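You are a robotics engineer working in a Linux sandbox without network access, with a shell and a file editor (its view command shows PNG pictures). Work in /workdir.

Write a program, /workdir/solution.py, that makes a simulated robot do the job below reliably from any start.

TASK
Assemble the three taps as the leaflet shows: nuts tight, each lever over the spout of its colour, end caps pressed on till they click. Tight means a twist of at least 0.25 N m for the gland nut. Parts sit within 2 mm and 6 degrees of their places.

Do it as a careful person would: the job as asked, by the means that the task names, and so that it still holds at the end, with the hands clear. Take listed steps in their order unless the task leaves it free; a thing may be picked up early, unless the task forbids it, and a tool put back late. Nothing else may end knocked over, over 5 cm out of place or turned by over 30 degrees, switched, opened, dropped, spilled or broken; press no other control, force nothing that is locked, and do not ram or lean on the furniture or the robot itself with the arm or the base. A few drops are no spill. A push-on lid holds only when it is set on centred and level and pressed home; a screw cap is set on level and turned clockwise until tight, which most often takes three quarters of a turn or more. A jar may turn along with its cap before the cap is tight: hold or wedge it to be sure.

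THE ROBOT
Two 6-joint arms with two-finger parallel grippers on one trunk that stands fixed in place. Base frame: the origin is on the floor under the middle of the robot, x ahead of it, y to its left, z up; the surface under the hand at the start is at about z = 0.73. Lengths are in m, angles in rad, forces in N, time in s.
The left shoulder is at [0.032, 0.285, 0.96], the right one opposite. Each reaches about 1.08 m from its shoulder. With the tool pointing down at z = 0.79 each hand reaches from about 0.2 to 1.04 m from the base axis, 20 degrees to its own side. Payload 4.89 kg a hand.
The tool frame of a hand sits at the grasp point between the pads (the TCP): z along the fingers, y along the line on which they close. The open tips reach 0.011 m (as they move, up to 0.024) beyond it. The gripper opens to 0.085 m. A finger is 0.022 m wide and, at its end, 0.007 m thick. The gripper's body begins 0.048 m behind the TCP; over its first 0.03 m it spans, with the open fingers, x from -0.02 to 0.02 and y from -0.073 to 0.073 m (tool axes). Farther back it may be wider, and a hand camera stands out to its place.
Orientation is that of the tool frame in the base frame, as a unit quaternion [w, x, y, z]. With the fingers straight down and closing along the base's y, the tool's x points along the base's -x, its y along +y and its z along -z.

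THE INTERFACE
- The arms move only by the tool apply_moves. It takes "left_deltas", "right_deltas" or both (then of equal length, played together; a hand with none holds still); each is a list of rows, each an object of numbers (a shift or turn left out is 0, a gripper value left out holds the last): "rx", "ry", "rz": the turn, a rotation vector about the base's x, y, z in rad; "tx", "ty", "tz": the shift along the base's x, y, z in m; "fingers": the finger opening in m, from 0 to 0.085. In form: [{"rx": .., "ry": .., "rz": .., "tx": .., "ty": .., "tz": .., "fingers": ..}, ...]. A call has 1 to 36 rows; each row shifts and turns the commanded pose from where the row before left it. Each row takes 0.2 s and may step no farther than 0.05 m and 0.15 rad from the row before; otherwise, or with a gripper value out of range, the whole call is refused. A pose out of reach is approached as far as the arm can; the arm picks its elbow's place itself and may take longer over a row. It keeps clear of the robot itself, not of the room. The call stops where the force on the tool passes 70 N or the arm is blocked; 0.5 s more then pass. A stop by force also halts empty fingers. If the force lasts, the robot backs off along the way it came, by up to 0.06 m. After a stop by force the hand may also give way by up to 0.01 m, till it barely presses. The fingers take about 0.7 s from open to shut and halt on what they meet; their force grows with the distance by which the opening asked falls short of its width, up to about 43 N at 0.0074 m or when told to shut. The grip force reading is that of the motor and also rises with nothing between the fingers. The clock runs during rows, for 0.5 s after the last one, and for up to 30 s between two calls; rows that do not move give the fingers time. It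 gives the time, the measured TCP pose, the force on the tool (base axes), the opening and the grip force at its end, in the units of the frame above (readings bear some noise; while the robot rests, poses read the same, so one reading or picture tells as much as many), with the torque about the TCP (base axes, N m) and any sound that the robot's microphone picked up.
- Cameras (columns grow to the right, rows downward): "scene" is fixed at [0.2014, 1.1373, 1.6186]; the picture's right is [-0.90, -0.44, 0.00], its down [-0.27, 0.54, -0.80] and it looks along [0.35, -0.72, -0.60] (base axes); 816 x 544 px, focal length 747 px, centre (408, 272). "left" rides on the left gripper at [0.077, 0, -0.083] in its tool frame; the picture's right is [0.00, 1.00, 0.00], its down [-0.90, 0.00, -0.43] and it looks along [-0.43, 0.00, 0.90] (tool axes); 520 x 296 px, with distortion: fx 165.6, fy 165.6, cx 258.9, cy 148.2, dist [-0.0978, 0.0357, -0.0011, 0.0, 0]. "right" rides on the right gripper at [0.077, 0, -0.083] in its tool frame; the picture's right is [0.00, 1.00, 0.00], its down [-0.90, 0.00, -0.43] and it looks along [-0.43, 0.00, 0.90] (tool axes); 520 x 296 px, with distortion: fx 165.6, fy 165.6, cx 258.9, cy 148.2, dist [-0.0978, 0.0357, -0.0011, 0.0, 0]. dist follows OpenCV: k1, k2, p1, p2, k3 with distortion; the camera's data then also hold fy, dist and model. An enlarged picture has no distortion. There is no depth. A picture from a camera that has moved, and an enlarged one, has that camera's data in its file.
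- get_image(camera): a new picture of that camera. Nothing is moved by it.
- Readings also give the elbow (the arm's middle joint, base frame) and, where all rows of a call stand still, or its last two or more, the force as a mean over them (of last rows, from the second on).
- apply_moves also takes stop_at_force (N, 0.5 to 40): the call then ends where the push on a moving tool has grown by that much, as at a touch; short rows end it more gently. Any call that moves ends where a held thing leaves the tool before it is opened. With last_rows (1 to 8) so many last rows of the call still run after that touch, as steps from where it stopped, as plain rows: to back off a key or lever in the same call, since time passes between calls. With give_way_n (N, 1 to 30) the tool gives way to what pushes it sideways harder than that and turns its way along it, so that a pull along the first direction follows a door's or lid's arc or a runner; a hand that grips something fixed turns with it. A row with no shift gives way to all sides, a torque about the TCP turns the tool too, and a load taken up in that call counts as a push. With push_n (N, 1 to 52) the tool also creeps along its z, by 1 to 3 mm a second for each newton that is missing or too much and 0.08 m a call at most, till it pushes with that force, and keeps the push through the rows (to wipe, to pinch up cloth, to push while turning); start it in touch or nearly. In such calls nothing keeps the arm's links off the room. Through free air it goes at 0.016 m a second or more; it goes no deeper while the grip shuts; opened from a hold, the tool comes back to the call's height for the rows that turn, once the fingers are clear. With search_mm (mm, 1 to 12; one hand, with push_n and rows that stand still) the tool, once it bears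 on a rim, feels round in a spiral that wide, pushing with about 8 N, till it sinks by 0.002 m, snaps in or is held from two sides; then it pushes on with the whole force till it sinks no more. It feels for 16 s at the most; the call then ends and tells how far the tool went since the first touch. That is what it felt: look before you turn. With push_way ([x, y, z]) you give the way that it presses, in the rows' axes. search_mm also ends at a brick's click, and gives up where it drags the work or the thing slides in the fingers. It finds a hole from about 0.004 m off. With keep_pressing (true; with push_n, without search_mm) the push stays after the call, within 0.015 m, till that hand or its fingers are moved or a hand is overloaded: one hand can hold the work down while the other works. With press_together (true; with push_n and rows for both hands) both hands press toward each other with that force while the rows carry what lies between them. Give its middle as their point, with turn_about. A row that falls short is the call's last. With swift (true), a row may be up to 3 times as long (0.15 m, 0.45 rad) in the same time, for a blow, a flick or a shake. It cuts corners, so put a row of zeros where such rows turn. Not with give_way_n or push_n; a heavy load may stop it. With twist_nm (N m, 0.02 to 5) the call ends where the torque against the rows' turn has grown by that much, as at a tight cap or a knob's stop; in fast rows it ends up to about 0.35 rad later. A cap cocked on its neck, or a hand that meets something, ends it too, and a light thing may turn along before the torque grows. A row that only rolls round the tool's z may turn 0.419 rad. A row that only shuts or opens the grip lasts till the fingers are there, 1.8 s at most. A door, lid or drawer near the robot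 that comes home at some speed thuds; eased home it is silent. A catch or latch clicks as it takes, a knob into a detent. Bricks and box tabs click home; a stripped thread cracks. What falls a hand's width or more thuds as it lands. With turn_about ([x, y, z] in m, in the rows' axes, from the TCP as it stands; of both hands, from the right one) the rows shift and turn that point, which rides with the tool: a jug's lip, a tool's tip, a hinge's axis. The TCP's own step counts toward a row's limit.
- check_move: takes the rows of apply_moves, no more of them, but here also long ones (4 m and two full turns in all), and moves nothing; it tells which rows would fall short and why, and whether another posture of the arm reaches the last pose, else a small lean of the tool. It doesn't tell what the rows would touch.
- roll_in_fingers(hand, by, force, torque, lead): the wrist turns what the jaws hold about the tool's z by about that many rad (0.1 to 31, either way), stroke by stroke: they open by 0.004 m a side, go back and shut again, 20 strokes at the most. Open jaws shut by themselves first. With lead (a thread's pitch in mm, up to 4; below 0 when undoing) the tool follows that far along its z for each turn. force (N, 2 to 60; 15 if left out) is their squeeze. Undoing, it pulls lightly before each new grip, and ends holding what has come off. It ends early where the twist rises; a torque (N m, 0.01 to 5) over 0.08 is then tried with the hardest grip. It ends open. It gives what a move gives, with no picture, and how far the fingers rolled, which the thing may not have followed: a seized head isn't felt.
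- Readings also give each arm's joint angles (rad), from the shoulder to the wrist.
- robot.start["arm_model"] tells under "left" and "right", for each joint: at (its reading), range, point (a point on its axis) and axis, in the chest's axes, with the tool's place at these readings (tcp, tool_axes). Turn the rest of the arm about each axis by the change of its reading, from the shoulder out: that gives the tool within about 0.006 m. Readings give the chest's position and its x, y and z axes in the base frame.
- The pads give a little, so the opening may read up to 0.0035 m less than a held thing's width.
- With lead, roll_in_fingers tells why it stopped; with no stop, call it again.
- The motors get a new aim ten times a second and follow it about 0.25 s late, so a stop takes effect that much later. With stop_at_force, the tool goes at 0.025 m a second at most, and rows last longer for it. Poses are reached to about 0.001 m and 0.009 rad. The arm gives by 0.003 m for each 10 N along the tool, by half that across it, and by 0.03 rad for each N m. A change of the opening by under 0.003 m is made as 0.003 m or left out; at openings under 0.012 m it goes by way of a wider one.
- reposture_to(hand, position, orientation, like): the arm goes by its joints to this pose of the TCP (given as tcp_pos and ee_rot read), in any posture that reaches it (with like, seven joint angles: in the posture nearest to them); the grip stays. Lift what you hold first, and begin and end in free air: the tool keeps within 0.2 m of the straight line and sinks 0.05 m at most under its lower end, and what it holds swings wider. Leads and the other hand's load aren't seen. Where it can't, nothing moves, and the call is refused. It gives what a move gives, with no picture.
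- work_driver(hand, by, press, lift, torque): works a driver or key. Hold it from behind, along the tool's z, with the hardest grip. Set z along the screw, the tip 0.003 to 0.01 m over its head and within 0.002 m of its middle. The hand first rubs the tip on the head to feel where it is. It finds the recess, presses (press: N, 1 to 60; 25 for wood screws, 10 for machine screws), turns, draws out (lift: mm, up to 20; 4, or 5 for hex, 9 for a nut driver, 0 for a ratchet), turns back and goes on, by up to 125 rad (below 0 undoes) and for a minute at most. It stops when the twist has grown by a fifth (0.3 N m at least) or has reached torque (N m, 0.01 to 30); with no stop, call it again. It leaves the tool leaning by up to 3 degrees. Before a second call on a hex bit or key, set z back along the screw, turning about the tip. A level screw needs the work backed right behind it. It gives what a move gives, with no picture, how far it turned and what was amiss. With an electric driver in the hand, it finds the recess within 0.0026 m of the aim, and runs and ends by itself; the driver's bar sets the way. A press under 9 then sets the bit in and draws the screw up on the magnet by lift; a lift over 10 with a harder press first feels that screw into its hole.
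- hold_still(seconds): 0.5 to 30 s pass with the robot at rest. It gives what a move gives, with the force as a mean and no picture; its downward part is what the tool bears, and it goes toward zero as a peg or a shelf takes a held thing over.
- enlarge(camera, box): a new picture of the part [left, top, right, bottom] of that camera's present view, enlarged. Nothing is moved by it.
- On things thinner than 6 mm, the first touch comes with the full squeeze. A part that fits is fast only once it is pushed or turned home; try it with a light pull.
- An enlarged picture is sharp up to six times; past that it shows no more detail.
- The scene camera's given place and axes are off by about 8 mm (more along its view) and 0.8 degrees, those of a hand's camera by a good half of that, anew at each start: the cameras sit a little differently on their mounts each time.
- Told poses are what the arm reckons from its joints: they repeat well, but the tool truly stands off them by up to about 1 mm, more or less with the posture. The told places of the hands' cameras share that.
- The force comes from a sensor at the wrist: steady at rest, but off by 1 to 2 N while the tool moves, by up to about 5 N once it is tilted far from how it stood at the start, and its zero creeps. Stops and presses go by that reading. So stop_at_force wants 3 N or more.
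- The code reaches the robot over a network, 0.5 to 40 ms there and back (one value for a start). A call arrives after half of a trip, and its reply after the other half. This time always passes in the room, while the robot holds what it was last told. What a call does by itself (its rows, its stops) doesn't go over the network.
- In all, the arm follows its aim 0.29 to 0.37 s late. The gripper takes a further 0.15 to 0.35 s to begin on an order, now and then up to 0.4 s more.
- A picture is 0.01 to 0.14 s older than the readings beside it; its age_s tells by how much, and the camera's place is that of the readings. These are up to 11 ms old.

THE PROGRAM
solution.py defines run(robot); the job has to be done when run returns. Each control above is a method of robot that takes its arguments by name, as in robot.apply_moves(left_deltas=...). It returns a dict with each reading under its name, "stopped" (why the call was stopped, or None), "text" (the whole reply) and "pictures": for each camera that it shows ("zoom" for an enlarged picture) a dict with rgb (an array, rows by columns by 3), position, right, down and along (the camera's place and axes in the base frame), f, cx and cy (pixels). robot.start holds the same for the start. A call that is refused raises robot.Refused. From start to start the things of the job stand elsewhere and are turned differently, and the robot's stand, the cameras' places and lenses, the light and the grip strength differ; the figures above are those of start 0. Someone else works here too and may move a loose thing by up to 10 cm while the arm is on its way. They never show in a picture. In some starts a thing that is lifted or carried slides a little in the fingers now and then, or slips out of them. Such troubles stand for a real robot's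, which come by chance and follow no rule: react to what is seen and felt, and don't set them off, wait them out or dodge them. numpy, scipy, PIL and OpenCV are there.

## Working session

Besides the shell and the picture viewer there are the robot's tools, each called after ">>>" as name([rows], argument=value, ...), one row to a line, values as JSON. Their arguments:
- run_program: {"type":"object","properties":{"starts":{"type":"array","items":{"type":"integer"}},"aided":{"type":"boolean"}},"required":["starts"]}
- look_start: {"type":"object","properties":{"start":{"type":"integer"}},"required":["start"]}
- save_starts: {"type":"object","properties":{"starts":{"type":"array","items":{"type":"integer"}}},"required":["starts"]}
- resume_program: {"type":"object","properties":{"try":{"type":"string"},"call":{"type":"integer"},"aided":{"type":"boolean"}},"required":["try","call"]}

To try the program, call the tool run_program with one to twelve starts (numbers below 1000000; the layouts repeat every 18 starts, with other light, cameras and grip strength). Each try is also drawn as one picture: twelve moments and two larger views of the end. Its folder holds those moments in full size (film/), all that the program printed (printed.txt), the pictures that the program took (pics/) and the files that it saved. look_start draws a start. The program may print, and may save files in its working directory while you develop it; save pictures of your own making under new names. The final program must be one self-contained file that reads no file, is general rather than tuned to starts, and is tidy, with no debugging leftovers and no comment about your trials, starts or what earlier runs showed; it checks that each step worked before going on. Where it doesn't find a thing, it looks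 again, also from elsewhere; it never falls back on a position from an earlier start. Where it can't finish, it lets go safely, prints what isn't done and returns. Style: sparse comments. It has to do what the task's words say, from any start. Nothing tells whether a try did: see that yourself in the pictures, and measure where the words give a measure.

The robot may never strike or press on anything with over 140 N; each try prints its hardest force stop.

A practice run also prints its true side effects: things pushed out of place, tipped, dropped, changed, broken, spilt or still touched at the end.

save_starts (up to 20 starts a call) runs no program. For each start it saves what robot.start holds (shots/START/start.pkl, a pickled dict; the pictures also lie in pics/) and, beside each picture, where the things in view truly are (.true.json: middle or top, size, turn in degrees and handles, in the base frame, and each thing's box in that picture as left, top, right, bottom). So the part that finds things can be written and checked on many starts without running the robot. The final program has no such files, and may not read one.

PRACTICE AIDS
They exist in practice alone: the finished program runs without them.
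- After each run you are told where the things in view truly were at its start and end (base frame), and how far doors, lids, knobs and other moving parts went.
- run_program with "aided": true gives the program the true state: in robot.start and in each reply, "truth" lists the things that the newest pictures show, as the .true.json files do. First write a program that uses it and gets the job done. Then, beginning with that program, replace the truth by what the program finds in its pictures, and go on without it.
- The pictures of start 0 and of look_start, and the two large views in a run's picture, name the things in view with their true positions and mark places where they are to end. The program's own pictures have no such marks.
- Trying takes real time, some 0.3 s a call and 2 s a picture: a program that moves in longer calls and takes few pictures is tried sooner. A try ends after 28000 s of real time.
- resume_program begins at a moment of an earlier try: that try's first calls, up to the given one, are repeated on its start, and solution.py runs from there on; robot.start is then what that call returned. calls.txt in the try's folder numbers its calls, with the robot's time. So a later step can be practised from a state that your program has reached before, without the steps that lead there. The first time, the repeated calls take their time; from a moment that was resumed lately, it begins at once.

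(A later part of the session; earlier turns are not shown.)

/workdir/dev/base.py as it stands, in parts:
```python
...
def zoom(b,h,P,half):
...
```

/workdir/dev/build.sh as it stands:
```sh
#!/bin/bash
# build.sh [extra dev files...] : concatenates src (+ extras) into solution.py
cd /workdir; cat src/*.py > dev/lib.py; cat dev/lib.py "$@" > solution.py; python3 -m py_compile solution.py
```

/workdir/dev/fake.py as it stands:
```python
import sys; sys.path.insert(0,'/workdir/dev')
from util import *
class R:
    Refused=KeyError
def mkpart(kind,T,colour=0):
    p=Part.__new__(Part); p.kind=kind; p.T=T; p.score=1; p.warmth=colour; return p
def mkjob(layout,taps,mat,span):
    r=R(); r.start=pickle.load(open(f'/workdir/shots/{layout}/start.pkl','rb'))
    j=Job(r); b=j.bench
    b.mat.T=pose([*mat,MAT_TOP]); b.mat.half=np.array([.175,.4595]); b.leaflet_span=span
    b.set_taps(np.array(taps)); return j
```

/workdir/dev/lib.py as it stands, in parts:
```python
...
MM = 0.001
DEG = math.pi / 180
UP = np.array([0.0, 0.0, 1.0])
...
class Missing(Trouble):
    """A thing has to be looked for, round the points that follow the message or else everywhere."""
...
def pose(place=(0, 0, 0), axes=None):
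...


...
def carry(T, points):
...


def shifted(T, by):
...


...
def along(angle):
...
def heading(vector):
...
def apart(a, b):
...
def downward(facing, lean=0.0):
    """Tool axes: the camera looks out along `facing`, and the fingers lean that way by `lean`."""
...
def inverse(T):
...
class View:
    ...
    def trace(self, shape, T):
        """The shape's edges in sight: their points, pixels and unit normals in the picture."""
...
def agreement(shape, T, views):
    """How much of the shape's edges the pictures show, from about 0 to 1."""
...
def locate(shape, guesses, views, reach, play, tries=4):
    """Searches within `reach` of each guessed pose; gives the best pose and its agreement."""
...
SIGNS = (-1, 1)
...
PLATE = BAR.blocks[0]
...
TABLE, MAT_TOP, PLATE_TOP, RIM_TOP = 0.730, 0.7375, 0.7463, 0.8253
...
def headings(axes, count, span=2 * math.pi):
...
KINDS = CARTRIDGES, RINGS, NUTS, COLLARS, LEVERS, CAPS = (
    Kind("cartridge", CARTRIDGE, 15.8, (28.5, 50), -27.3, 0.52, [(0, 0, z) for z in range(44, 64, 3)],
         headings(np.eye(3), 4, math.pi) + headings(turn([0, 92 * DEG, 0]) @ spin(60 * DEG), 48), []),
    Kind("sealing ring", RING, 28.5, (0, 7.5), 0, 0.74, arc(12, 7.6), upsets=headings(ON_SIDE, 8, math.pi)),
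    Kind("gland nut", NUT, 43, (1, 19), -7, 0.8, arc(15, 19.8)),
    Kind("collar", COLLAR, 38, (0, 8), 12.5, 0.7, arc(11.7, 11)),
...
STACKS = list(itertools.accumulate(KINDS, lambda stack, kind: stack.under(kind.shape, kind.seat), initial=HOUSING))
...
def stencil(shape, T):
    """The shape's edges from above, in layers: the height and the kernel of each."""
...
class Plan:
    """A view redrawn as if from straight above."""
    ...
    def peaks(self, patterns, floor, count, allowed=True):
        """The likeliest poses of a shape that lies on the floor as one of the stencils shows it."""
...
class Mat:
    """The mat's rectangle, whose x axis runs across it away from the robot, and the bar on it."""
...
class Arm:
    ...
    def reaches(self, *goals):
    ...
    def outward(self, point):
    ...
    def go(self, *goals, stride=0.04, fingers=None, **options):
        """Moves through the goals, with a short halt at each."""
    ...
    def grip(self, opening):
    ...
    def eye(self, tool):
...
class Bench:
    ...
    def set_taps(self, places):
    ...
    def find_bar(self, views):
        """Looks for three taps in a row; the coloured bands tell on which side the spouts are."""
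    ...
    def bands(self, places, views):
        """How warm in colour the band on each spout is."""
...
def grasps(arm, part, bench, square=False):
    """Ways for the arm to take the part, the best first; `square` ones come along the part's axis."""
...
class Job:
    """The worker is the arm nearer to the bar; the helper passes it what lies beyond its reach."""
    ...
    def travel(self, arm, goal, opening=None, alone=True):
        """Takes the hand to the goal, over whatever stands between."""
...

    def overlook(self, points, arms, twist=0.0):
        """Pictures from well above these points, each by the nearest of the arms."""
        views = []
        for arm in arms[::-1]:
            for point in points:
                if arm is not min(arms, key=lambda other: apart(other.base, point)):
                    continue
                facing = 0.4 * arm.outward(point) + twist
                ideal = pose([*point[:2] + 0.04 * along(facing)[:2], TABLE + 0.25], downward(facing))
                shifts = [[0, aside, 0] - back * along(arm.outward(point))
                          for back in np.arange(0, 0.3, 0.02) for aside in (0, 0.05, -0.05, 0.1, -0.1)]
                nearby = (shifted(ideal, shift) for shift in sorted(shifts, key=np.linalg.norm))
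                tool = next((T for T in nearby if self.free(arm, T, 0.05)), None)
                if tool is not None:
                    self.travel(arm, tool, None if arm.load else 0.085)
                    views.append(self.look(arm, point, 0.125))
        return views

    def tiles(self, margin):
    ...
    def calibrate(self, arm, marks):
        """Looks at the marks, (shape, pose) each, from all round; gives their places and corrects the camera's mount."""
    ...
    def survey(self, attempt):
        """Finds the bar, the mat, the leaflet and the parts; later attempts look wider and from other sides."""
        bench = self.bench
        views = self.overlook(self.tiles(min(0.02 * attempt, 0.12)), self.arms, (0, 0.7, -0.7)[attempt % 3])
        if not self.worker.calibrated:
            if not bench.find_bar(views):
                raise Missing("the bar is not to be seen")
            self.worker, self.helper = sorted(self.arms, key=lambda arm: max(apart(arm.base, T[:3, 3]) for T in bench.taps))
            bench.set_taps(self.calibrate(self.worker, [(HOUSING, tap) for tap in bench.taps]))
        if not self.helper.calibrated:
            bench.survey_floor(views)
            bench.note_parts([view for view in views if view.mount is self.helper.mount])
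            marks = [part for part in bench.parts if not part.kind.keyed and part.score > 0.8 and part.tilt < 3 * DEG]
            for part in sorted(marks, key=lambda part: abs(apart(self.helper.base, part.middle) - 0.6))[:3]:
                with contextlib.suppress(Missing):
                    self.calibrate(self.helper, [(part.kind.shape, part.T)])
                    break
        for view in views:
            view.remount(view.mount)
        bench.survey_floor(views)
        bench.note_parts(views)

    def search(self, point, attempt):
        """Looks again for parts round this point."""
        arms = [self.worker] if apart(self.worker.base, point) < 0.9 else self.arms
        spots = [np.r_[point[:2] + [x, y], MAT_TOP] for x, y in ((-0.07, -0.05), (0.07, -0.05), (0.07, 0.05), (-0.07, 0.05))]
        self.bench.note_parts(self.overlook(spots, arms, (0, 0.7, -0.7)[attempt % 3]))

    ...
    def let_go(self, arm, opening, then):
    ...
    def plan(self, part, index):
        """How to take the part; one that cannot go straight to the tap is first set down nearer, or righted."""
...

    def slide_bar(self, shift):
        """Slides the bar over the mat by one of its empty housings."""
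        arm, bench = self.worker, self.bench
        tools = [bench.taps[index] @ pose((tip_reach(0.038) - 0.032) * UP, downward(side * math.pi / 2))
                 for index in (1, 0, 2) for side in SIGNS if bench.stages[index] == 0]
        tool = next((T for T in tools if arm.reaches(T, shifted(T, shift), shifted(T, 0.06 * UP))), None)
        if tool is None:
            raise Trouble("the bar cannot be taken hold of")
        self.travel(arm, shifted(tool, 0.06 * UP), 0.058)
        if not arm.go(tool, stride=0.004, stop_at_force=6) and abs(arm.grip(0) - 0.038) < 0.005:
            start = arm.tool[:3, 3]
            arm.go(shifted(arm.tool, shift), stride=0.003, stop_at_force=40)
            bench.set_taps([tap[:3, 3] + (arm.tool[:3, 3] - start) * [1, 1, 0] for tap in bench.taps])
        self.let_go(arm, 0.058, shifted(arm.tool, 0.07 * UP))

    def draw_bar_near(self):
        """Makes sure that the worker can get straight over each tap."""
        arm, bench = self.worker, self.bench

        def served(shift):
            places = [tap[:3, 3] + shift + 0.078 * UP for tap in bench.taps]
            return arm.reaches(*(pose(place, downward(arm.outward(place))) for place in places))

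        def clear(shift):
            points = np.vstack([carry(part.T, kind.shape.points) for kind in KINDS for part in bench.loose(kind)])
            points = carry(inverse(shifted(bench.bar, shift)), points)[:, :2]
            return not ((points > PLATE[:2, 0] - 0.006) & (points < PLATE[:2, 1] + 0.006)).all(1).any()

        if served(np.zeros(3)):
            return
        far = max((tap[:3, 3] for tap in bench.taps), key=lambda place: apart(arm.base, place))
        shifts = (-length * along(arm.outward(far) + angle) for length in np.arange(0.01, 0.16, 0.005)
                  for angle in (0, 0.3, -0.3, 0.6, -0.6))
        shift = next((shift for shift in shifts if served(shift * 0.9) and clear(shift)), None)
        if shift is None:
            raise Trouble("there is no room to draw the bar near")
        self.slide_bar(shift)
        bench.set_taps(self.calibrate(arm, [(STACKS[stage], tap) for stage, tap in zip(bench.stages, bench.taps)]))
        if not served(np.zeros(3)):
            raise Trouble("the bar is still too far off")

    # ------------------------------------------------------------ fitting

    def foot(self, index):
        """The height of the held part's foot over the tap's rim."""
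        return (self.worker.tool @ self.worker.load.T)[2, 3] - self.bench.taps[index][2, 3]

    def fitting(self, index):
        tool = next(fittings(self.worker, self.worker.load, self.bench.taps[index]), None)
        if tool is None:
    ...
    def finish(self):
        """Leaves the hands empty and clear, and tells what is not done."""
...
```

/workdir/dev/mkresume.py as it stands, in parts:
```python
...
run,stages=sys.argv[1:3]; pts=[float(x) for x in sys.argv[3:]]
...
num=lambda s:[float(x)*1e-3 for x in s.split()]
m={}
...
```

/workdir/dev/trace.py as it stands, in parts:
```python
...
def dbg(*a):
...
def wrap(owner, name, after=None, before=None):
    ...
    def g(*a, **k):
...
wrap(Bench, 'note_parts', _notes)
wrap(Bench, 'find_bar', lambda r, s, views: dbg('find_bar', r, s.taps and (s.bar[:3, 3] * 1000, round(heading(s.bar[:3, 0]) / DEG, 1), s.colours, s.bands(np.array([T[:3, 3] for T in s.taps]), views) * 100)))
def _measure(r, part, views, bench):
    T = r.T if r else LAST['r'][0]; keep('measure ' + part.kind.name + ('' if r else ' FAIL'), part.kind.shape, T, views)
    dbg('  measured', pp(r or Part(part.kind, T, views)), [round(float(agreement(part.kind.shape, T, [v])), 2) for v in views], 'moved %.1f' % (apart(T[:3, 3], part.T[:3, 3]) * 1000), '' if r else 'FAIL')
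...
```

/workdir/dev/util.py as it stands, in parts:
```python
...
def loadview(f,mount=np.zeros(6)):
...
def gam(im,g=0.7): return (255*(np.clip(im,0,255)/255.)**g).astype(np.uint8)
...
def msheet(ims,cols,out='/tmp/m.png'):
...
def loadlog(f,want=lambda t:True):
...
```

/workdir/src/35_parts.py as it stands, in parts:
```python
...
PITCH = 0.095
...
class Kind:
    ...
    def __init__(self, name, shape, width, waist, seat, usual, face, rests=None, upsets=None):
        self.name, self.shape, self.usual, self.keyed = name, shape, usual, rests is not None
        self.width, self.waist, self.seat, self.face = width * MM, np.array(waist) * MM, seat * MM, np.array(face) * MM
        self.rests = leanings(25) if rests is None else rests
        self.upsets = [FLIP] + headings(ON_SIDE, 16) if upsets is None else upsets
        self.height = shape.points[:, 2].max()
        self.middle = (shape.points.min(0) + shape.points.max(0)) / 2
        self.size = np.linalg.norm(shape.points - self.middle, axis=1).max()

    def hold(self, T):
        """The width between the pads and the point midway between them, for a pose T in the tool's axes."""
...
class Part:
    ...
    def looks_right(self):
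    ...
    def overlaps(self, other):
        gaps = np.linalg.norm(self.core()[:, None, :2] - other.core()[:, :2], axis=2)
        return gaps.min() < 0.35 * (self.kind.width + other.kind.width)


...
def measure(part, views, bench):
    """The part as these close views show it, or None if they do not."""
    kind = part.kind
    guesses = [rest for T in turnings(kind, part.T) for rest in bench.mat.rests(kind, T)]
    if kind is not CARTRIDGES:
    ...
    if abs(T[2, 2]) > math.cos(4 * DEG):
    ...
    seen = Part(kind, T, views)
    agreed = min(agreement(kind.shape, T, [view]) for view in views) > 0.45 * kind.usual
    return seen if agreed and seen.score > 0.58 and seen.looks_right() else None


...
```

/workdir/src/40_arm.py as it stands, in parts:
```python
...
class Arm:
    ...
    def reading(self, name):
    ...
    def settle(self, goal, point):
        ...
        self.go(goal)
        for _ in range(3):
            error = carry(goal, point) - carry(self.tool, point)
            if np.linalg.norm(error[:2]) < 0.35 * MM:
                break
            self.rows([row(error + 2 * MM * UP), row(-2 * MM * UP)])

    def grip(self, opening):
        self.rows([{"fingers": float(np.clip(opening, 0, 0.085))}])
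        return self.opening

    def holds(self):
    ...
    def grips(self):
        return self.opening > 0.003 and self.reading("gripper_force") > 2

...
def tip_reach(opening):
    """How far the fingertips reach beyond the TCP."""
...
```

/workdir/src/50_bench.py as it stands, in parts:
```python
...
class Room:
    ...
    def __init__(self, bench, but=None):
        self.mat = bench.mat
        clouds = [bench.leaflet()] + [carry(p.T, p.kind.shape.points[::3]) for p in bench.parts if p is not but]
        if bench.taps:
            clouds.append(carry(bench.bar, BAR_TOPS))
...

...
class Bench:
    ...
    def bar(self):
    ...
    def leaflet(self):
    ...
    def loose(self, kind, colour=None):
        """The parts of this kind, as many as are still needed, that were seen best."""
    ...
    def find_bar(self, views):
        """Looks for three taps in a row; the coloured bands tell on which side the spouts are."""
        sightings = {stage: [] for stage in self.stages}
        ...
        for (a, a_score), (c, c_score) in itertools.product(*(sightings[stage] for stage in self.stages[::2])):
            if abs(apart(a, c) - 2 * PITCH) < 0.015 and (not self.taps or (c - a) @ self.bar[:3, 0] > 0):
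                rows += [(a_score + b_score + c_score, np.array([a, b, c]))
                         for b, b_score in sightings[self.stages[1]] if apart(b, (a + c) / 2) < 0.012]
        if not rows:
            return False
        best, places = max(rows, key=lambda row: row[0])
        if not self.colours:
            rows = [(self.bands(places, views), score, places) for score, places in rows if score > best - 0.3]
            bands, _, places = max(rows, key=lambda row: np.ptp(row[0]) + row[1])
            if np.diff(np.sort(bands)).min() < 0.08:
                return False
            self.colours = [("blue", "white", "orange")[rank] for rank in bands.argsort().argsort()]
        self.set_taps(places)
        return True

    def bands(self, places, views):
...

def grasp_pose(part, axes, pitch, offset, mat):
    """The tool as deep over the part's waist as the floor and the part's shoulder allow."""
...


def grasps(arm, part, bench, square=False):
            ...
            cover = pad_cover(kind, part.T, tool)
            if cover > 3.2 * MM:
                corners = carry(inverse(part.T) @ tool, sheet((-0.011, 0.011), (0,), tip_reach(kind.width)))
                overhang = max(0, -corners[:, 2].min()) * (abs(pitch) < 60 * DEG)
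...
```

```bash
cd /workdir; cat > /tmp/t2.py <<'E'
import sys; sys.path.insert(0,'/workdir/dev')
from util import *
d='/workdir/runs/023_start153'
fs=sorted(glob.glob(d+'/pics/*zoom.png'))[:15]
views=[loadview(f) for f in fs]
b=Bench(Mat(np.array([[0,0],[1,1],[0,1.]])))
stack=STACKS[0]
patterns = [stencil(stack, pose(axes=axes)) for axes in headings(np.eye(3), 8)]
for k,view in enumerate(views):
    for peak in Plan(view).peaks(patterns, RIM_TOP, 4):
        T, score = locate(stack, [peak], [view], 4 * MM, [0.01, 0.01, 0.001, 0.001, 0.001, 0.1])
        if score>0.3: print(k, view.eye*1000, T[:3,3]*1000, round(score,2))
print(b.find_bar(views))
P=np.array([[630,269,825.3],[643,362,825.3],[656,457,825.3]])*1e-3
print(b.bands(P,views), b.bands(P[::-1],views))
msheet([gam(cv2.resize(v.rgb,(400,228))) for v in views[5:]],4)
E
python3 /tmp/t2.py
```

```text
0 [ 529.3 -232.  1063.7] [ 615.53 -215.91  825.32] 0.43
1 [ 693.8 -229.6 1062.8] [ 788.8  -108.56  825.38] 0.58
1 [ 693.8 -229.6 1062.8] [776.77 -39.14 825.32] 0.58
2 [ 820.1 -237.  1062.8] [ 824.28 -111.36  825.2 ] 0.61
2 [ 820.1 -237.  1062.8] [ 800.46 -237.09  825.32] 0.35
3 [ 768.9   62.7 1061.3] [815.4  -37.33 825.28] 0.61
3 [ 768.9   62.7 1061.3] [802.71  31.77 825.29] 0.61
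3 [ 768.9   62.7 1061.3] [902.9  125.2  825.41] 0.36
3 [ 768.9   62.7 1061.3] [845.05  72.9  825.23] 0.46
4 [ 694.6   20.7 1062.9] [780.04  20.   825.24] 0.53
4 [ 694.6   20.7 1062.9] [793.61 -48.45 825.24] 0.62
5 [ 528.8   20.6 1062.4] [603.23 166.54 825.26] 0.55
5 [ 528.8   20.6 1062.4] [641.87 162.86 825.29] 0.4
6 [ 528.   255.  1063.3] [521.31 358.5  825.23] 0.54
6 [ 528.   255.  1063.3] [635.61 261.8  825.08] 0.74
6 [ 528.   255.  1063.3] [639.5  348.25 825.24] 0.7
7 [ 692.3  254.3 1063. ] [782.91  81.23 825.39] 0.57
7 [ 692.3  254.3 1063. ] [683.53 279.89 825.32] 0.44
7 [ 692.3  254.3 1063. ] [732.79  89.77 825.25] 0.45
8 [ 837.7  258.3 1062.9] [866.48 129.19 825.35] 0.55
8 [ 837.7  258.3 1062.9] [921.54 190.66 825.27] 0.38
8 [ 837.7  258.3 1062.9] [921.12 168.71 825.38] 0.34
9 [ 856.6  488.5 1062.5] [946.35 326.48 825.3 ] 0.32
9 [ 856.6  488.5 1062.5] [974.99 346.56 825.26] 0.31
10 [ 690.6  485.7 1062.5] [666.18 451.1  824.7 ] 0.89
10 [ 690.6  485.7 1062.5] [753.7  466.9  825.28] 0.32
11 [ 525.3  485.9 1063. ] [523.28 417.64 825.38] 0.56
11 [ 525.3  485.9 1063. ] [526.41 573.71 825.33] 0.5
11 [ 525.3  485.9 1063. ] [522.63 509.34 825.39] 0.56
11 [ 525.3  485.9 1063. ] [644.17 368.91 825.23] 0.67
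12 [ 525.   717.8 1062.5] [528.91 632.81 825.27] 0.54
12 [ 525.   717.8 1062.5] [525.7  579.05 825.31] 0.63
13 [ 690.9  719.2 1063.1] [770.77 655.3  825.27] 0.34
13 [ 690.9  719.2 1063.1] [665.53 657.59 825.3 ] 0.32
14 [ 798.8  701.1 1062.9] [804.17 651.57 825.28] 0.31
14 [ 798.8  701.1 1062.9] [816.4  710.33 825.34] 0.3
False
[ 0.    0.04 -0.05] [-0.03 -0.01 -0.01]
```

View /tmp/m.png

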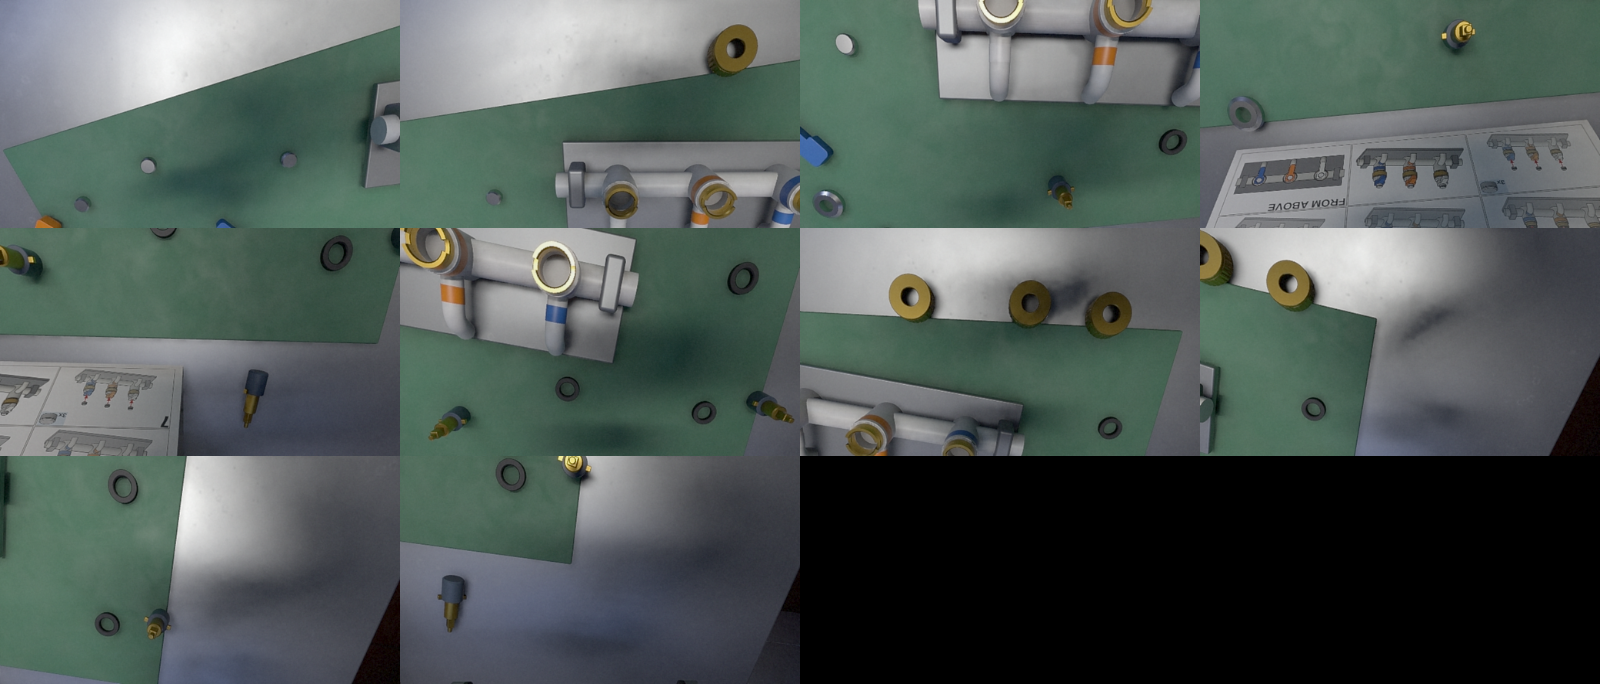

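```bash
cd /workdir; sed -n '36,46p;70,80p' runs/023_start150/trace.txt | cut -c1-200; cat > /tmp/t3.py <<'E'
import sys; sys.path.insert(0,'/workdir/dev')
from fake import *
j=mkjob(6,np.array([[755.3,104.2,825.1],[850.4,99.9,825.2],[945.6,95.6,825.2]])*1e-3,(.84,.19),(-.2,.27))
a=j.worker; print(a.limits, a.base)
for lo in (0.23,0.18,0.13,0.1):
    a.limits[2,0]=np.array(j.arms[1].limits)[2,0]-0.23+lo
    out=[]
    for z in (.79,.85,.885,.9,.903,.92):
        d=max(d for d in np.arange(.8,1,.001) if a.reaches(pose(a.base*[1,1,0]+d*along(-.2)+z*UP,downward(-.2))))
        out.append(round(d,3))
    print(lo,a.limits[2,0],out)
print(apart(a.base,j.bench.taps[2][:3,3]))
E
python3 /tmp/t3.py; grep -h 'slid bar' runs/*/trace.txt
```

```text
   153      end cap [733.9 -33.  742.7] tilt0 yaw0 s0.99 w0.00 sh2.85
   153      end cap [ 741.6 -235.5  742.8] tilt0 yaw-0 s0.96 w0.00 sh2.89
   153      end cap [690.3 199.  742.7] tilt0 yaw0 s0.84 w0.07 sh2.68
   153 MOUNT cartridge 0  real 624 cpu 113
   203     {'stop_at_force': 6} tcp [850.  100.3 815.5] F [-0.2  0.1  0.6] o 58.5 g 0 
   206     {'fingers': 0.0} tcp [849.2 100.3 815.7] F [-2.4  0.3  0.2] o 38.1 g 22 
   210     {'stop_at_force': 40} tcp [809.  116.1 815.7] F [23.2 -6.7 -0.1] o 38.1 g 21 
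   212     {'fingers': 0.058} tcp [809.1 116.1 815.7] F [ 0.3 -0.7 -0.3] o 57.6 g 0 
   214 slid bar [-47.   17.2  -0. ] [810.2 115.7 825.2]
   245 calibrated left [-2.3 -1.9  8.  -1.  -0.8 -4.2] [715.5 114.7 825.3 810.6 114.8 825.5 905.5 115.  825.6]
   245 TROUBLE Trouble('the bar is still too far off') 
   262      end cap [ 741.6 -235.5  742.8] tilt0 yaw-0 s0.96 w0.00 sh2.89
   262      end cap [688.2 199.  742.7] tilt0 yaw-0 s0.88 w0.07 sh2.28
   262      end cap [735.2 -32.6 742.8] tilt0 yaw-0 s0.81 w0.06 sh2.73
   262 MOUNT cartridge 0  real 747 cpu 140
   291     {'stop_at_force': 6} tcp [811.6 114.5 814.8] F [-0.2 -0.5  0.4] o 58.5 g 0 
   293     {'fingers': 0.0} tcp [809.4 114.5 815.3] F [-2.4  0.3  0.5] o 38.1 g 20 
   294     {'stop_at_force': 40} tcp [807.8 115.4 814.9] F [22.5 -9.8 -0.1] o 38.1 g 22 
   296     {'fingers': 0.058} tcp [807.3 116.2 815.3] F [ 0.1 -0.5 -0.3] o 57.6 g 0 
   298 slid bar [-9.4  3.4 -0. ] [808.9 115.7 825.5]
   329 calibrated left [-2.3 -1.5  7.8  0.5 -0.9 -3.5] [714.5 115.1 825.3 809.6 115.5 825.3 904.9 115.8 825.3]
   338   measured cartridge [823.1 355.3 773.8] tilt0 yaw162 s1.28 w0.45 sh0.65 [0.65, 0.68] moved 1.4 
[[-2.89  2.89]
 [-1.58  1.87]
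 [ 0.26  2.78]
 [-1.07  4.68]
 [-2.89  2.89]
 [-2.97  2.97]] [0.06 0.42 0.96]
0.23 0.26491 [0.916, 0.909, 0.902, 0.899, 0.898, 0.894]
0.18 0.21490999999999996 [0.919, 0.911, 0.905, 0.901, 0.901, 0.896]
0.13 0.16490999999999997 [0.92, 0.913, 0.906, 0.903, 0.903, 0.898]
0.1 0.13490999999999997 [0.921, 0.914, 0.907, 0.904, 0.904, 0.899]
0.9432390206093045
   176 slid bar [-99.9   5.2  -0. ] [0. 0. 0.]
   186 slid bar [-46.9  17.2  -0. ] [806.4 115.9 826.2]
   214 slid bar [-47.   17.2  -0. ] [810.2 115.7 825.2]
   298 slid bar [-9.4  3.4 -0. ] [808.9 115.7 825.5]
```

```bash
cd /workdir; d=$(dirname $(grep -l 'slid bar \[-99' runs/*/trace.txt)); echo $d; ls $d; cat $d/printed.txt | tail -5; tail -3 $d/calls.txt; ls runs; tail -3 runs/023_start150/calls.txt; cat runs/023_start150/printed.txt
```

```text
runs/012_start114
calls.txt
film
film.png
log.pkl
pics
printed.txt
solution.py
trace.txt
    r = f(*a, **k)
  File "solution.py", line 1412, in on_tap
    part = parts[parts[1].score > parts[0].score + 0.05]
           ~~~~~^^^^^^^^^^^^^^^^^^^^^^^^^^^^^^^^^^^^^^^^
TypeError: list indices must be integers or slices, not numpy.bool
147 241.5 s apply_moves
148 241.5 s enlarge
149 246.0 s apply_moves
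002_start2
003_start2
004_start2
006_start6
007_start11
007_start12
007_start15
007_start3
007_start6
007_start9
008_start9
009_start9
010_start9
011_start0
012_start108
012_start111
012_start114
012_start117
012_start119
012_start120
013_start114
014_start126
015_start126
016_start126
017_start126
018_start127
018_start128
018_start129
018_start130
018_start131
018_start133
018_start134
018_start137
019_start134
020_start134
021_start134
022_start146
022_start155
023_start150
023_start151
023_start152
023_start153
023_start154
023_start156
023_start157
023_start158
023_start159
023_start160
023_start161
1166 2518.0 s enlarge
1167 2551.1 s apply_moves
1168 2552.4 s apply_moves
Tap 1: the bar cannot be taken hold of.
Tap 2: the bar cannot be taken hold of.
Tap 3: the bar cannot be taken hold of.
Not done on tap 1: end cap.
Not done on tap 2: end cap.
Not done on tap 3: end cap.
```

View /workdir/runs/023_start150/film.png

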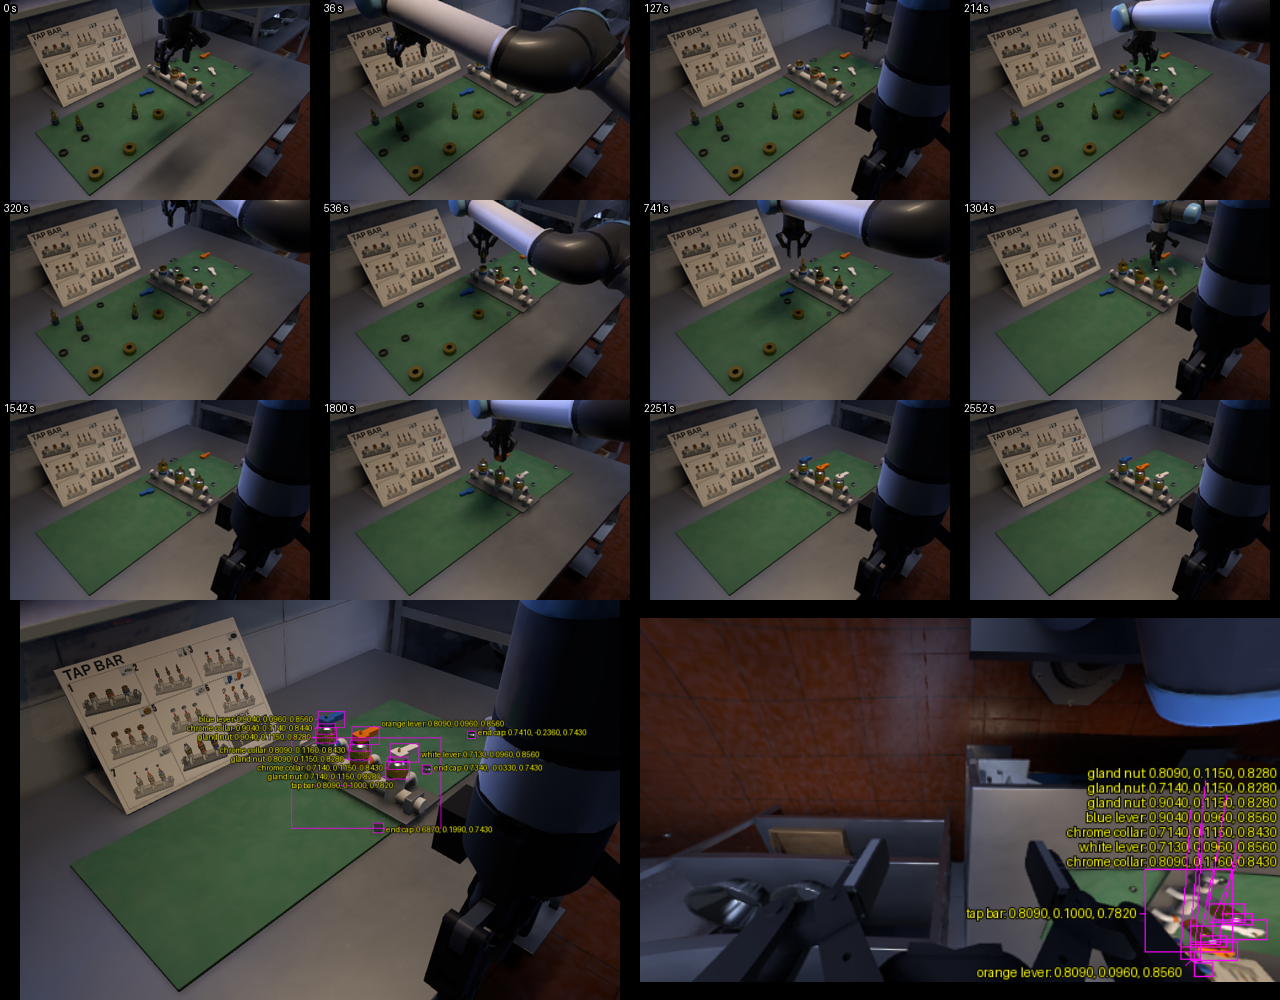

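```bash
cd /workdir; cat > /tmp/exp.py <<'E'


def run(robot):
    job = Job(robot); b = job.bench
    b.set_taps(np.reshape([755.3, 104.2, 825.1, 850.4, 99.9, 825.2, 945.6, 95.6, 825.2], (3, 3)) * 1e-3)
    job.slide_bar(np.array([-0.075, 0.02, 0]))
    job.finish()
E
dev/build.sh dev/trace.py /tmp/exp.py
```

```text
(no output)
```

>>> run_program(starts=[150], aided=true)

```text
start 150: the program ran to its end; ended at 34 s after 10 calls; force stops 0; side effects: none; picture: runs/024_start150/film.png
truly, at the start (base frame, m): tap bar middle [0.849, 0.084, 0.782], turned -3.0 degrees; tap cartridge middle [0.823, 0.355, 0.774], turned -17.0 degrees; sealing ring middle [0.978, 0.402, 0.742], turned -148.0 degrees; chrome collar middle [0.937, -0.02, 0.743], turned -91.0 degrees; white lever middle [0.796, -0.116, 0.745], turned -124.0 degrees; tap cartridge middle [1.007, 0.578, 0.774], turned 88.0 degrees; sealing ring middle [0.861, 0.632, 0.742], turned -145.0 degrees; chrome collar middle [0.874, -0.087, 0.743], turned -100.0 degrees; orange lever middle [0.918, -0.228, 0.745], turned -4.0 degrees; tap cartridge middle [0.918, 0.533, 0.774], turned 27.0 degrees; sealing ring middle [0.865, 0.546, 0.742], turned 76.0 degrees; chrome collar middle [1.014, -0.081, 0.743], turned -111.0 degrees; blue lever middle [0.904, 0.215, 0.745], turned 171.0 degrees; gland nut middle [0.766, 0.287, 0.748], turned 65.0 degrees; end cap middle [0.688, 0.198, 0.743], turned 173.0 degrees; gland nut middle [0.713, 0.476, 0.748], turned -48.0 degrees
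truly, at the end (base frame, m): tap bar middle [0.782, 0.104, 0.781], turned 1.0 degrees; tap cartridge middle [0.822, 0.355, 0.774], turned -17.0 degrees; sealing ring middle [0.977, 0.402, 0.742], turned -148.0 degrees; chrome collar middle [0.936, -0.02, 0.743], turned -91.0 degrees; white lever middle [0.795, -0.116, 0.745], turned -125.0 degrees; tap cartridge middle [1.007, 0.578, 0.774], turned 88.0 degrees; sealing ring middle [0.861, 0.632, 0.742], turned -145.0 degrees; chrome collar middle [0.873, -0.087, 0.743], turned -100.0 degrees; orange lever middle [0.917, -0.228, 0.745], turned -4.0 degrees; tap cartridge middle [0.918, 0.533, 0.774], turned 27.0 degrees; sealing ring middle [0.865, 0.546, 0.742], turned 76.0 degrees; chrome collar middle [1.014, -0.081, 0.742], turned -111.0 degrees; blue lever middle [0.904, 0.215, 0.745], turned 170.0 degrees; gland nut middle [0.765, 0.287, 0.748], turned 65.0 degrees; end cap middle [0.687, 0.198, 0.743], turned 173.0 degrees; gland nut middle [0.713, 0.476, 0.748], turned -48.0 degrees
Not done on tap 1: cartridge, sealing ring, gland nut, collar, lever, end cap.
Not done on tap 2: cartridge, sealing ring, gland nut, collar, lever, end cap.
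Not done on tap 3: cartridge, sealing ring, gland nut, collar, lever, end cap.
```

```bash
cd /workdir; python3 - <<'E'
def sub(p,a,b):
    s=open(p).read(); assert s.count(a)==1,(p,a,s.count(a)); open(p,'w').write(s.replace(a,b))
A='src/40_arm.py'; P='src/35_parts.py'; B='src/50_bench.py'; J='src/60_job.py'
sub(A,'''        self.rows([{"fingers": float(np.clip(opening, 0, 0.085))}])
        return self.opening
''','''        for _ in range(3):
            if not self.rows([{"fingers": float(np.clip(opening, 0, 0.085))}]):
                break
        return self.opening
''')
sub(A,'self.reading("gripper_force") > 2','self.reading("gripper_force") > 1')
sub(P,'''    agreed = min(agreement(kind.shape, T, [view]) for view in views) > 0.45 * kind.usual
    return seen if agreed and seen.score > 0.58 and seen.looks_right() else None
''','''    least = 0.45 if part.score > 0.8 and apart(seen.middle, part.middle) < 0.002 else 0.58
    agreed = min(agreement(kind.shape, T, [view]) for view in views) > 0.78 * least * kind.usual
    return seen if agreed and seen.score > least and seen.looks_right() else None
''')
sub(P,'''        self.height = shape.points[:, 2].max()
''','''        self.height = shape.points[:, 2].max()
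        self.girth = max(self.width, 2 * shape.tubes[:, 1].max(initial=0))
''')
sub(P,'0.35 * (self.kind.width + other.kind.width)','0.35 * (self.kind.girth + other.kind.girth)')
sub(B,'''        clouds = [bench.leaflet()] + [carry(p.T, p.kind.shape.points[::3]) for p in bench.parts if p is not but]
''','''        parts = [part for part in bench.parts if part is not but and (part.score > 0.75 or part in bench.loose(part.kind))]
        clouds = [bench.leaflet()] + [carry(part.T, part.kind.shape.points[::3]) for part in parts]
''')
sub(B,'''def grasp_pose(part''','''def fouled(kind, T, tool):
    """Whether the pads would also close on a stretch of the part that is wider than its waist."""
    held = inverse(tool) @ T
    width, _ = kind.hold(held)
    x, y, z = np.abs(carry(held, kind.shape.points)[:, :2]).T.tolist() + [carry(held, kind.shape.points)[:, 2]]
    return False


def grasp_pose(part''')
s=open(B).read()
a=s.index('def fouled'); b=s.index('def grasp_pose')
s=s[:a]+'''def fouled(kind, T, tool):
    """Whether the pads would also close on a stretch of the part that is wider than its waist."""
    held = inverse(tool) @ T
    width, _ = kind.hold(held)
    x, y, z = carry(held, kind.shape.points).T
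    return ((np.abs(x) < 0.013) & (z < tip_reach(width) + MM) & (np.abs(y) > width / 2 + 0.002)).any()


'''+s[b:]
open(B,'w').write(s)
sub(B,"            if cover > 3.2 * MM:\n","            if cover > 3.2 * MM and not fouled(kind, part.T, tool):\n")
sub(B,'''        """Looks for three taps in a row; the coloured bands tell on which side the spouts are."""''','''        """Looks for three taps in a row."""''')
sub(B,"- 2 * PITCH) < 0.015 and","- 2 * PITCH) < 0.02 and")
sub(B,"(a + c) / 2) < 0.012]","(a + c) / 2) < 0.018]")
sub(B,'''        if not rows:
            return False
        best, places = max(rows, key=lambda row: row[0])
        if not self.colours:
            rows = [(self.bands(places, views), score, places) for score, places in rows if score > best - 0.3]
            bands, _, places = max(rows, key=lambda row: np.ptp(row[0]) + row[1])
            if np.diff(np.sort(bands)).min() < 0.08:
                return False
            self.colours = [("blue", "white", "orange")[rank] for rank in bands.argsort().argsort()]
        self.set_taps(places)
        return True
''','''        if rows:
            self.set_taps(max(rows, key=lambda row: row[0])[1])
        return bool(rows)

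    def read_colours(self, views):
        """Finds the coloured bands, which also tell on which side of the bar the spouts are."""
        row = np.array([tap[:3, 3] for tap in self.taps])
        bands, places = max(((self.bands(places, views), places) for places in (row, row[::-1])), key=lambda side: np.ptp(side[0]))
        if np.diff(np.sort(bands)).min() < 0.1:
            raise Missing("the spouts' colours are not to be seen")
        self.colours = [("blue", "white", "orange")[rank] for rank in bands.argsort().argsort()]
        self.set_taps(places)
''')
sub(B,"and (not self.taps or (c - a) @ self.bar[:3, 0] > 0)","and (not self.colours or (c - a) @ self.bar[:3, 0] > 0)")
E
grep -n "def set_taps" -A5 src/50_bench.py; grep -n "calibrated" src/*.py
```

```text
53:    def set_taps(self, places):
54-        axes = spin(heading(places[2] - places[0]))
55-        self.taps = [pose(place, axes) for place in places]
56-        self.mat.bar = pose(np.mean(places, 0), axes)
57-
58-    def leaflet(self):
src/40_arm.py:29:        self.calibrated = False
src/60_job.py:115:        arm.mount[:], arm.calibrated = fit.mount, True
src/60_job.py:122:        if not self.worker.calibrated:
src/60_job.py:127:        if not self.helper.calibrated:
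src/60_job.py:568:        if not self.worker.calibrated:
```

```bash
cd /workdir; python3 - <<'E'
def sub(p,a,b):
    s=open(p).read(); assert s.count(a)==1,(p,a,s.count(a)); open(p,'w').write(s.replace(a,b))
J='src/60_job.py'
sub(J,'''        views = self.overlook(self.tiles(min(0.02 * attempt, 0.12)), self.arms, (0, 0.7, -0.7)[attempt % 3])
''','''        views = self.overlook(self.tiles(min(0.02 * attempt, 0.12)), self.arms, attempt)
''')
sub(J,'''        if not self.helper.calibrated:
            bench.survey_floor''','''        if not bench.colours:
            bench.read_colours(self.overlook([tap[:3, 3] for tap in bench.taps], [self.worker], attempt))
        if not self.helper.calibrated:
            bench.survey_floor''')
sub(J,'''    def overlook(self, points, arms, twist=0.0):
        """Pictures from well above these points, each by the nearest of the arms."""''','''    def overlook(self, points, arms, attempt=0):
        """Pictures from well above these points, each by the nearest of the arms; each attempt faces another way."""''')
sub(J,"facing = 0.4 * arm.outward(point) + twist","facing = 0.4 * arm.outward(point) + (0, 0.7, -0.7)[attempt % 3]")
sub(J,"self.overlook(spots, arms, (0, 0.7, -0.7)[attempt % 3])","self.overlook(spots, arms, attempt)")
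sub(J,'''"""Finds the bar, the mat, the leaflet and the parts; later attempts look wider and from other sides."""''','''"""Finds the bar, the mat, the leaflet and the parts; later attempts look wider."""''')
sub(J,'''        if not self.worker.calibrated:
            print(''','''        if not bench.colours:
            print(''')
s=open(J).read()
a=s.index('    def slide_bar'); b=s.index('    # ------------------------------------------------------------ fitting')
s=s[:a]+'''    def slide_bar(self, shift):
        """Slides the bar over the mat by one of its empty housings."""
        arm, bench = self.worker, self.bench
        tools = [bench.taps[index] @ pose((tip_reach(0.038) - 0.032) * UP, downward(side * math.pi / 2))
                 for index in (1, 0, 2) for side in SIGNS if bench.stages[index] == 0]
        tool = next((T for T in tools if arm.reaches(T, shifted(T, shift), shifted(T, 0.06 * UP))), None)
        if tool is None:
            return
        self.travel(arm, shifted(tool, 0.06 * UP), 0.058)
        if not arm.go(tool, stride=0.004, stop_at_force=6) and abs(arm.grip(0) - 0.038) < 0.005:
            start = arm.tool[:3, 3]
            arm.go(shifted(arm.tool, shift), stride=0.003, stop_at_force=40)
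            bench.set_taps([tap[:3, 3] + (arm.tool[:3, 3] - start) * [1, 1, 0] for tap in bench.taps])
        self.let_go(arm, 0.058, shifted(arm.tool, 0.07 * UP))
        bench.set_taps(self.calibrate(arm, [(STACKS[stage], tap) for stage, tap in zip(bench.stages, bench.taps)]))

    def draw_bar_near(self):
        """Draws the bar toward the worker, if that cannot get straight over each tap."""
        arm, bench = self.worker, self.bench

        def served(shift, spare):
            places = [tap[:3, 3] + shift + 0.078 * UP for tap in bench.taps]
            return arm.reaches(*(pose(place + spare * along(arm.outward(place)), downward(arm.outward(place))) for place in places))

        def clear(shift):
            points = np.vstack([carry(part.T, kind.shape.points) for kind in KINDS for part in bench.loose(kind)])
            points = carry(inverse(shifted(bench.bar, shift)), points)[:, :2]
            return not ((points > PLATE[:2, 0] - 0.006) & (points < PLATE[:2, 1] + 0.006)).all(1).any()

        if not served(np.zeros(3), 0.004):
            far = max((tap[:3, 3] for tap in bench.taps), key=lambda place: apart(arm.base, place))
            shifts = (-length * along(arm.outward(far) + angle) for length in np.arange(0.02, 0.16, 0.005)
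                      for angle in (0, 0.3, -0.3, 0.6, -0.6))
            shift = next((shift for shift in shifts if served(shift, 0.02) and clear(shift)), None)
            if shift is not None:
                self.slide_bar(shift)

'''+s[b:]
open(J,'w').write(s)
T='dev/trace.py'
s=open(T).read()
a=s.index("wrap(Bench, 'find_bar'"); b=s.index('def _measure')
s=s[:a]+'''wrap(Bench, 'find_bar', lambda r, s, views: dbg('find_bar', r, s.taps and (s.bar[:3, 3] * 1000, round(heading(s.bar[:3, 0]) / DEG, 1))))
wrap(Bench, 'read_colours', lambda r, s, views: dbg('colours', s.colours, s.bands(np.array([T[:3, 3] for T in s.taps]), views) * 100, s.bands(np.array([T[:3, 3] for T in s.taps])[::-1], views) * 100, 'taps', np.array([T[:3, 3] for T in s.taps]).ravel() * 1000))
'''+s[b:]
open(T,'w').write(s)
s=open('dev/mkresume.py').read()
s=s.replace('''col=re.findall(r"find_bar True .*?(\\['.*?'\\])",tr)[0]''','''col=re.findall(r"(?:find_bar True|colours) .*?(\\['.*?'\\])",tr)[0]
tp=re.findall(r"colours .* taps \\[(.*?)\\]",tr)
if tp and 'slid bar' not in tr: m['left']=(m['left'][0],num(tp[0]))''')
open('dev/mkresume.py','w').write(s)
E
dev/build.sh dev/trace.py; cat > /tmp/t4.py <<'E'
import sys; sys.path.insert(0,'/workdir/dev')
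from fake import *
import lib
j=mkjob(9,np.array([[630,269,825.3],[643,362,825.3],[656,457,825.3]])*1e-3,(.7043,.2392),(-.21,.26))
L=loadlog('/workdir/runs/023_start153/log.pkl',lambda t:'measure cart' in t)
for t,s,T,vs in L:
    if abs(T[2,2])>.5: continue
    p=mkpart(CARTRIDGES,T); j.bench.parts=[p]
    gs=[(a.side,round(g.pitch/DEG),round(g.cost,2)) for a in j.arms for g in grasps(a,p,j.bench)]
    e=j.plan(p,2)
    print(p.middle*1000,T[:3,2],len(gs),gs[:6],e and (round(e.grasp.pitch/DEG),e.upright))
E
python3 /tmp/t4.py
```

```text
[950.36 561.02 740.84] [ 0.99 -0.13 -0.02] 12 [('left', -117, 2.41), ('left', 117, 2.67), ('left', -108, 2.93), ('left', -108, 2.98), ('left', -117, 3.08), ('left', -117, 3.13)] (-117, False)
[948.38 542.28 740.5 ] [ 0.99 -0.14 -0.02] 7 [('left', -117, 2.41), ('left', 117, 2.67), ('left', -117, 3.13), ('left', -108, 3.25), ('left', 117, 3.42), ('left', 108, 3.53)] (-117, False)
[950.27 559.72 740.67] [ 0.99 -0.13 -0.02] 12 [('left', -117, 2.42), ('left', 117, 2.68), ('left', -108, 2.93), ('left', -108, 2.98), ('left', -117, 3.08), ('left', -117, 3.13)] (-117, False)
[947.74 541.83 741.04] [ 0.99 -0.14 -0.02] 7 [('left', -117, 2.37), ('left', 117, 2.63), ('left', -117, 3.13), ('left', -108, 3.22), ('left', 117, 3.42), ('left', 108, 3.5)] (-117, False)
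[948.2  544.8  741.14] [ 0.99 -0.13  0.01] 12 [('left', -117, 2.3), ('left', -117, 2.35), ('left', -126, 2.38), ('left', 117, 2.56), ('left', 117, 2.61), ('left', 126, 2.64)] (-117, False)
[950.86 562.36 741.2 ] [ 0.99 -0.12 -0.02] 12 [('left', -117, 2.48), ('left', 117, 2.74), ('left', -108, 2.93), ('left', -108, 2.98), ('left', -117, 3.08), ('left', -117, 3.13)] (-117, False)
[948.79 543.92 740.98] [ 0.99 -0.13 -0.02] 4 [('left', -117, 2.44), ('left', 117, 2.7), ('left', -117, 3.15), ('left', 117, 3.44)] (-117, False)
[827.34 521.24 748.85] [-0.83 -0.56  0.01] 61 [('left', -54, 1.21), ('left', -54, 1.31), ('left', -54, 1.36), ('left', -63, 1.37), ('left', -45, 1.37), ('left', 81, 1.46)] (-54, True)
```

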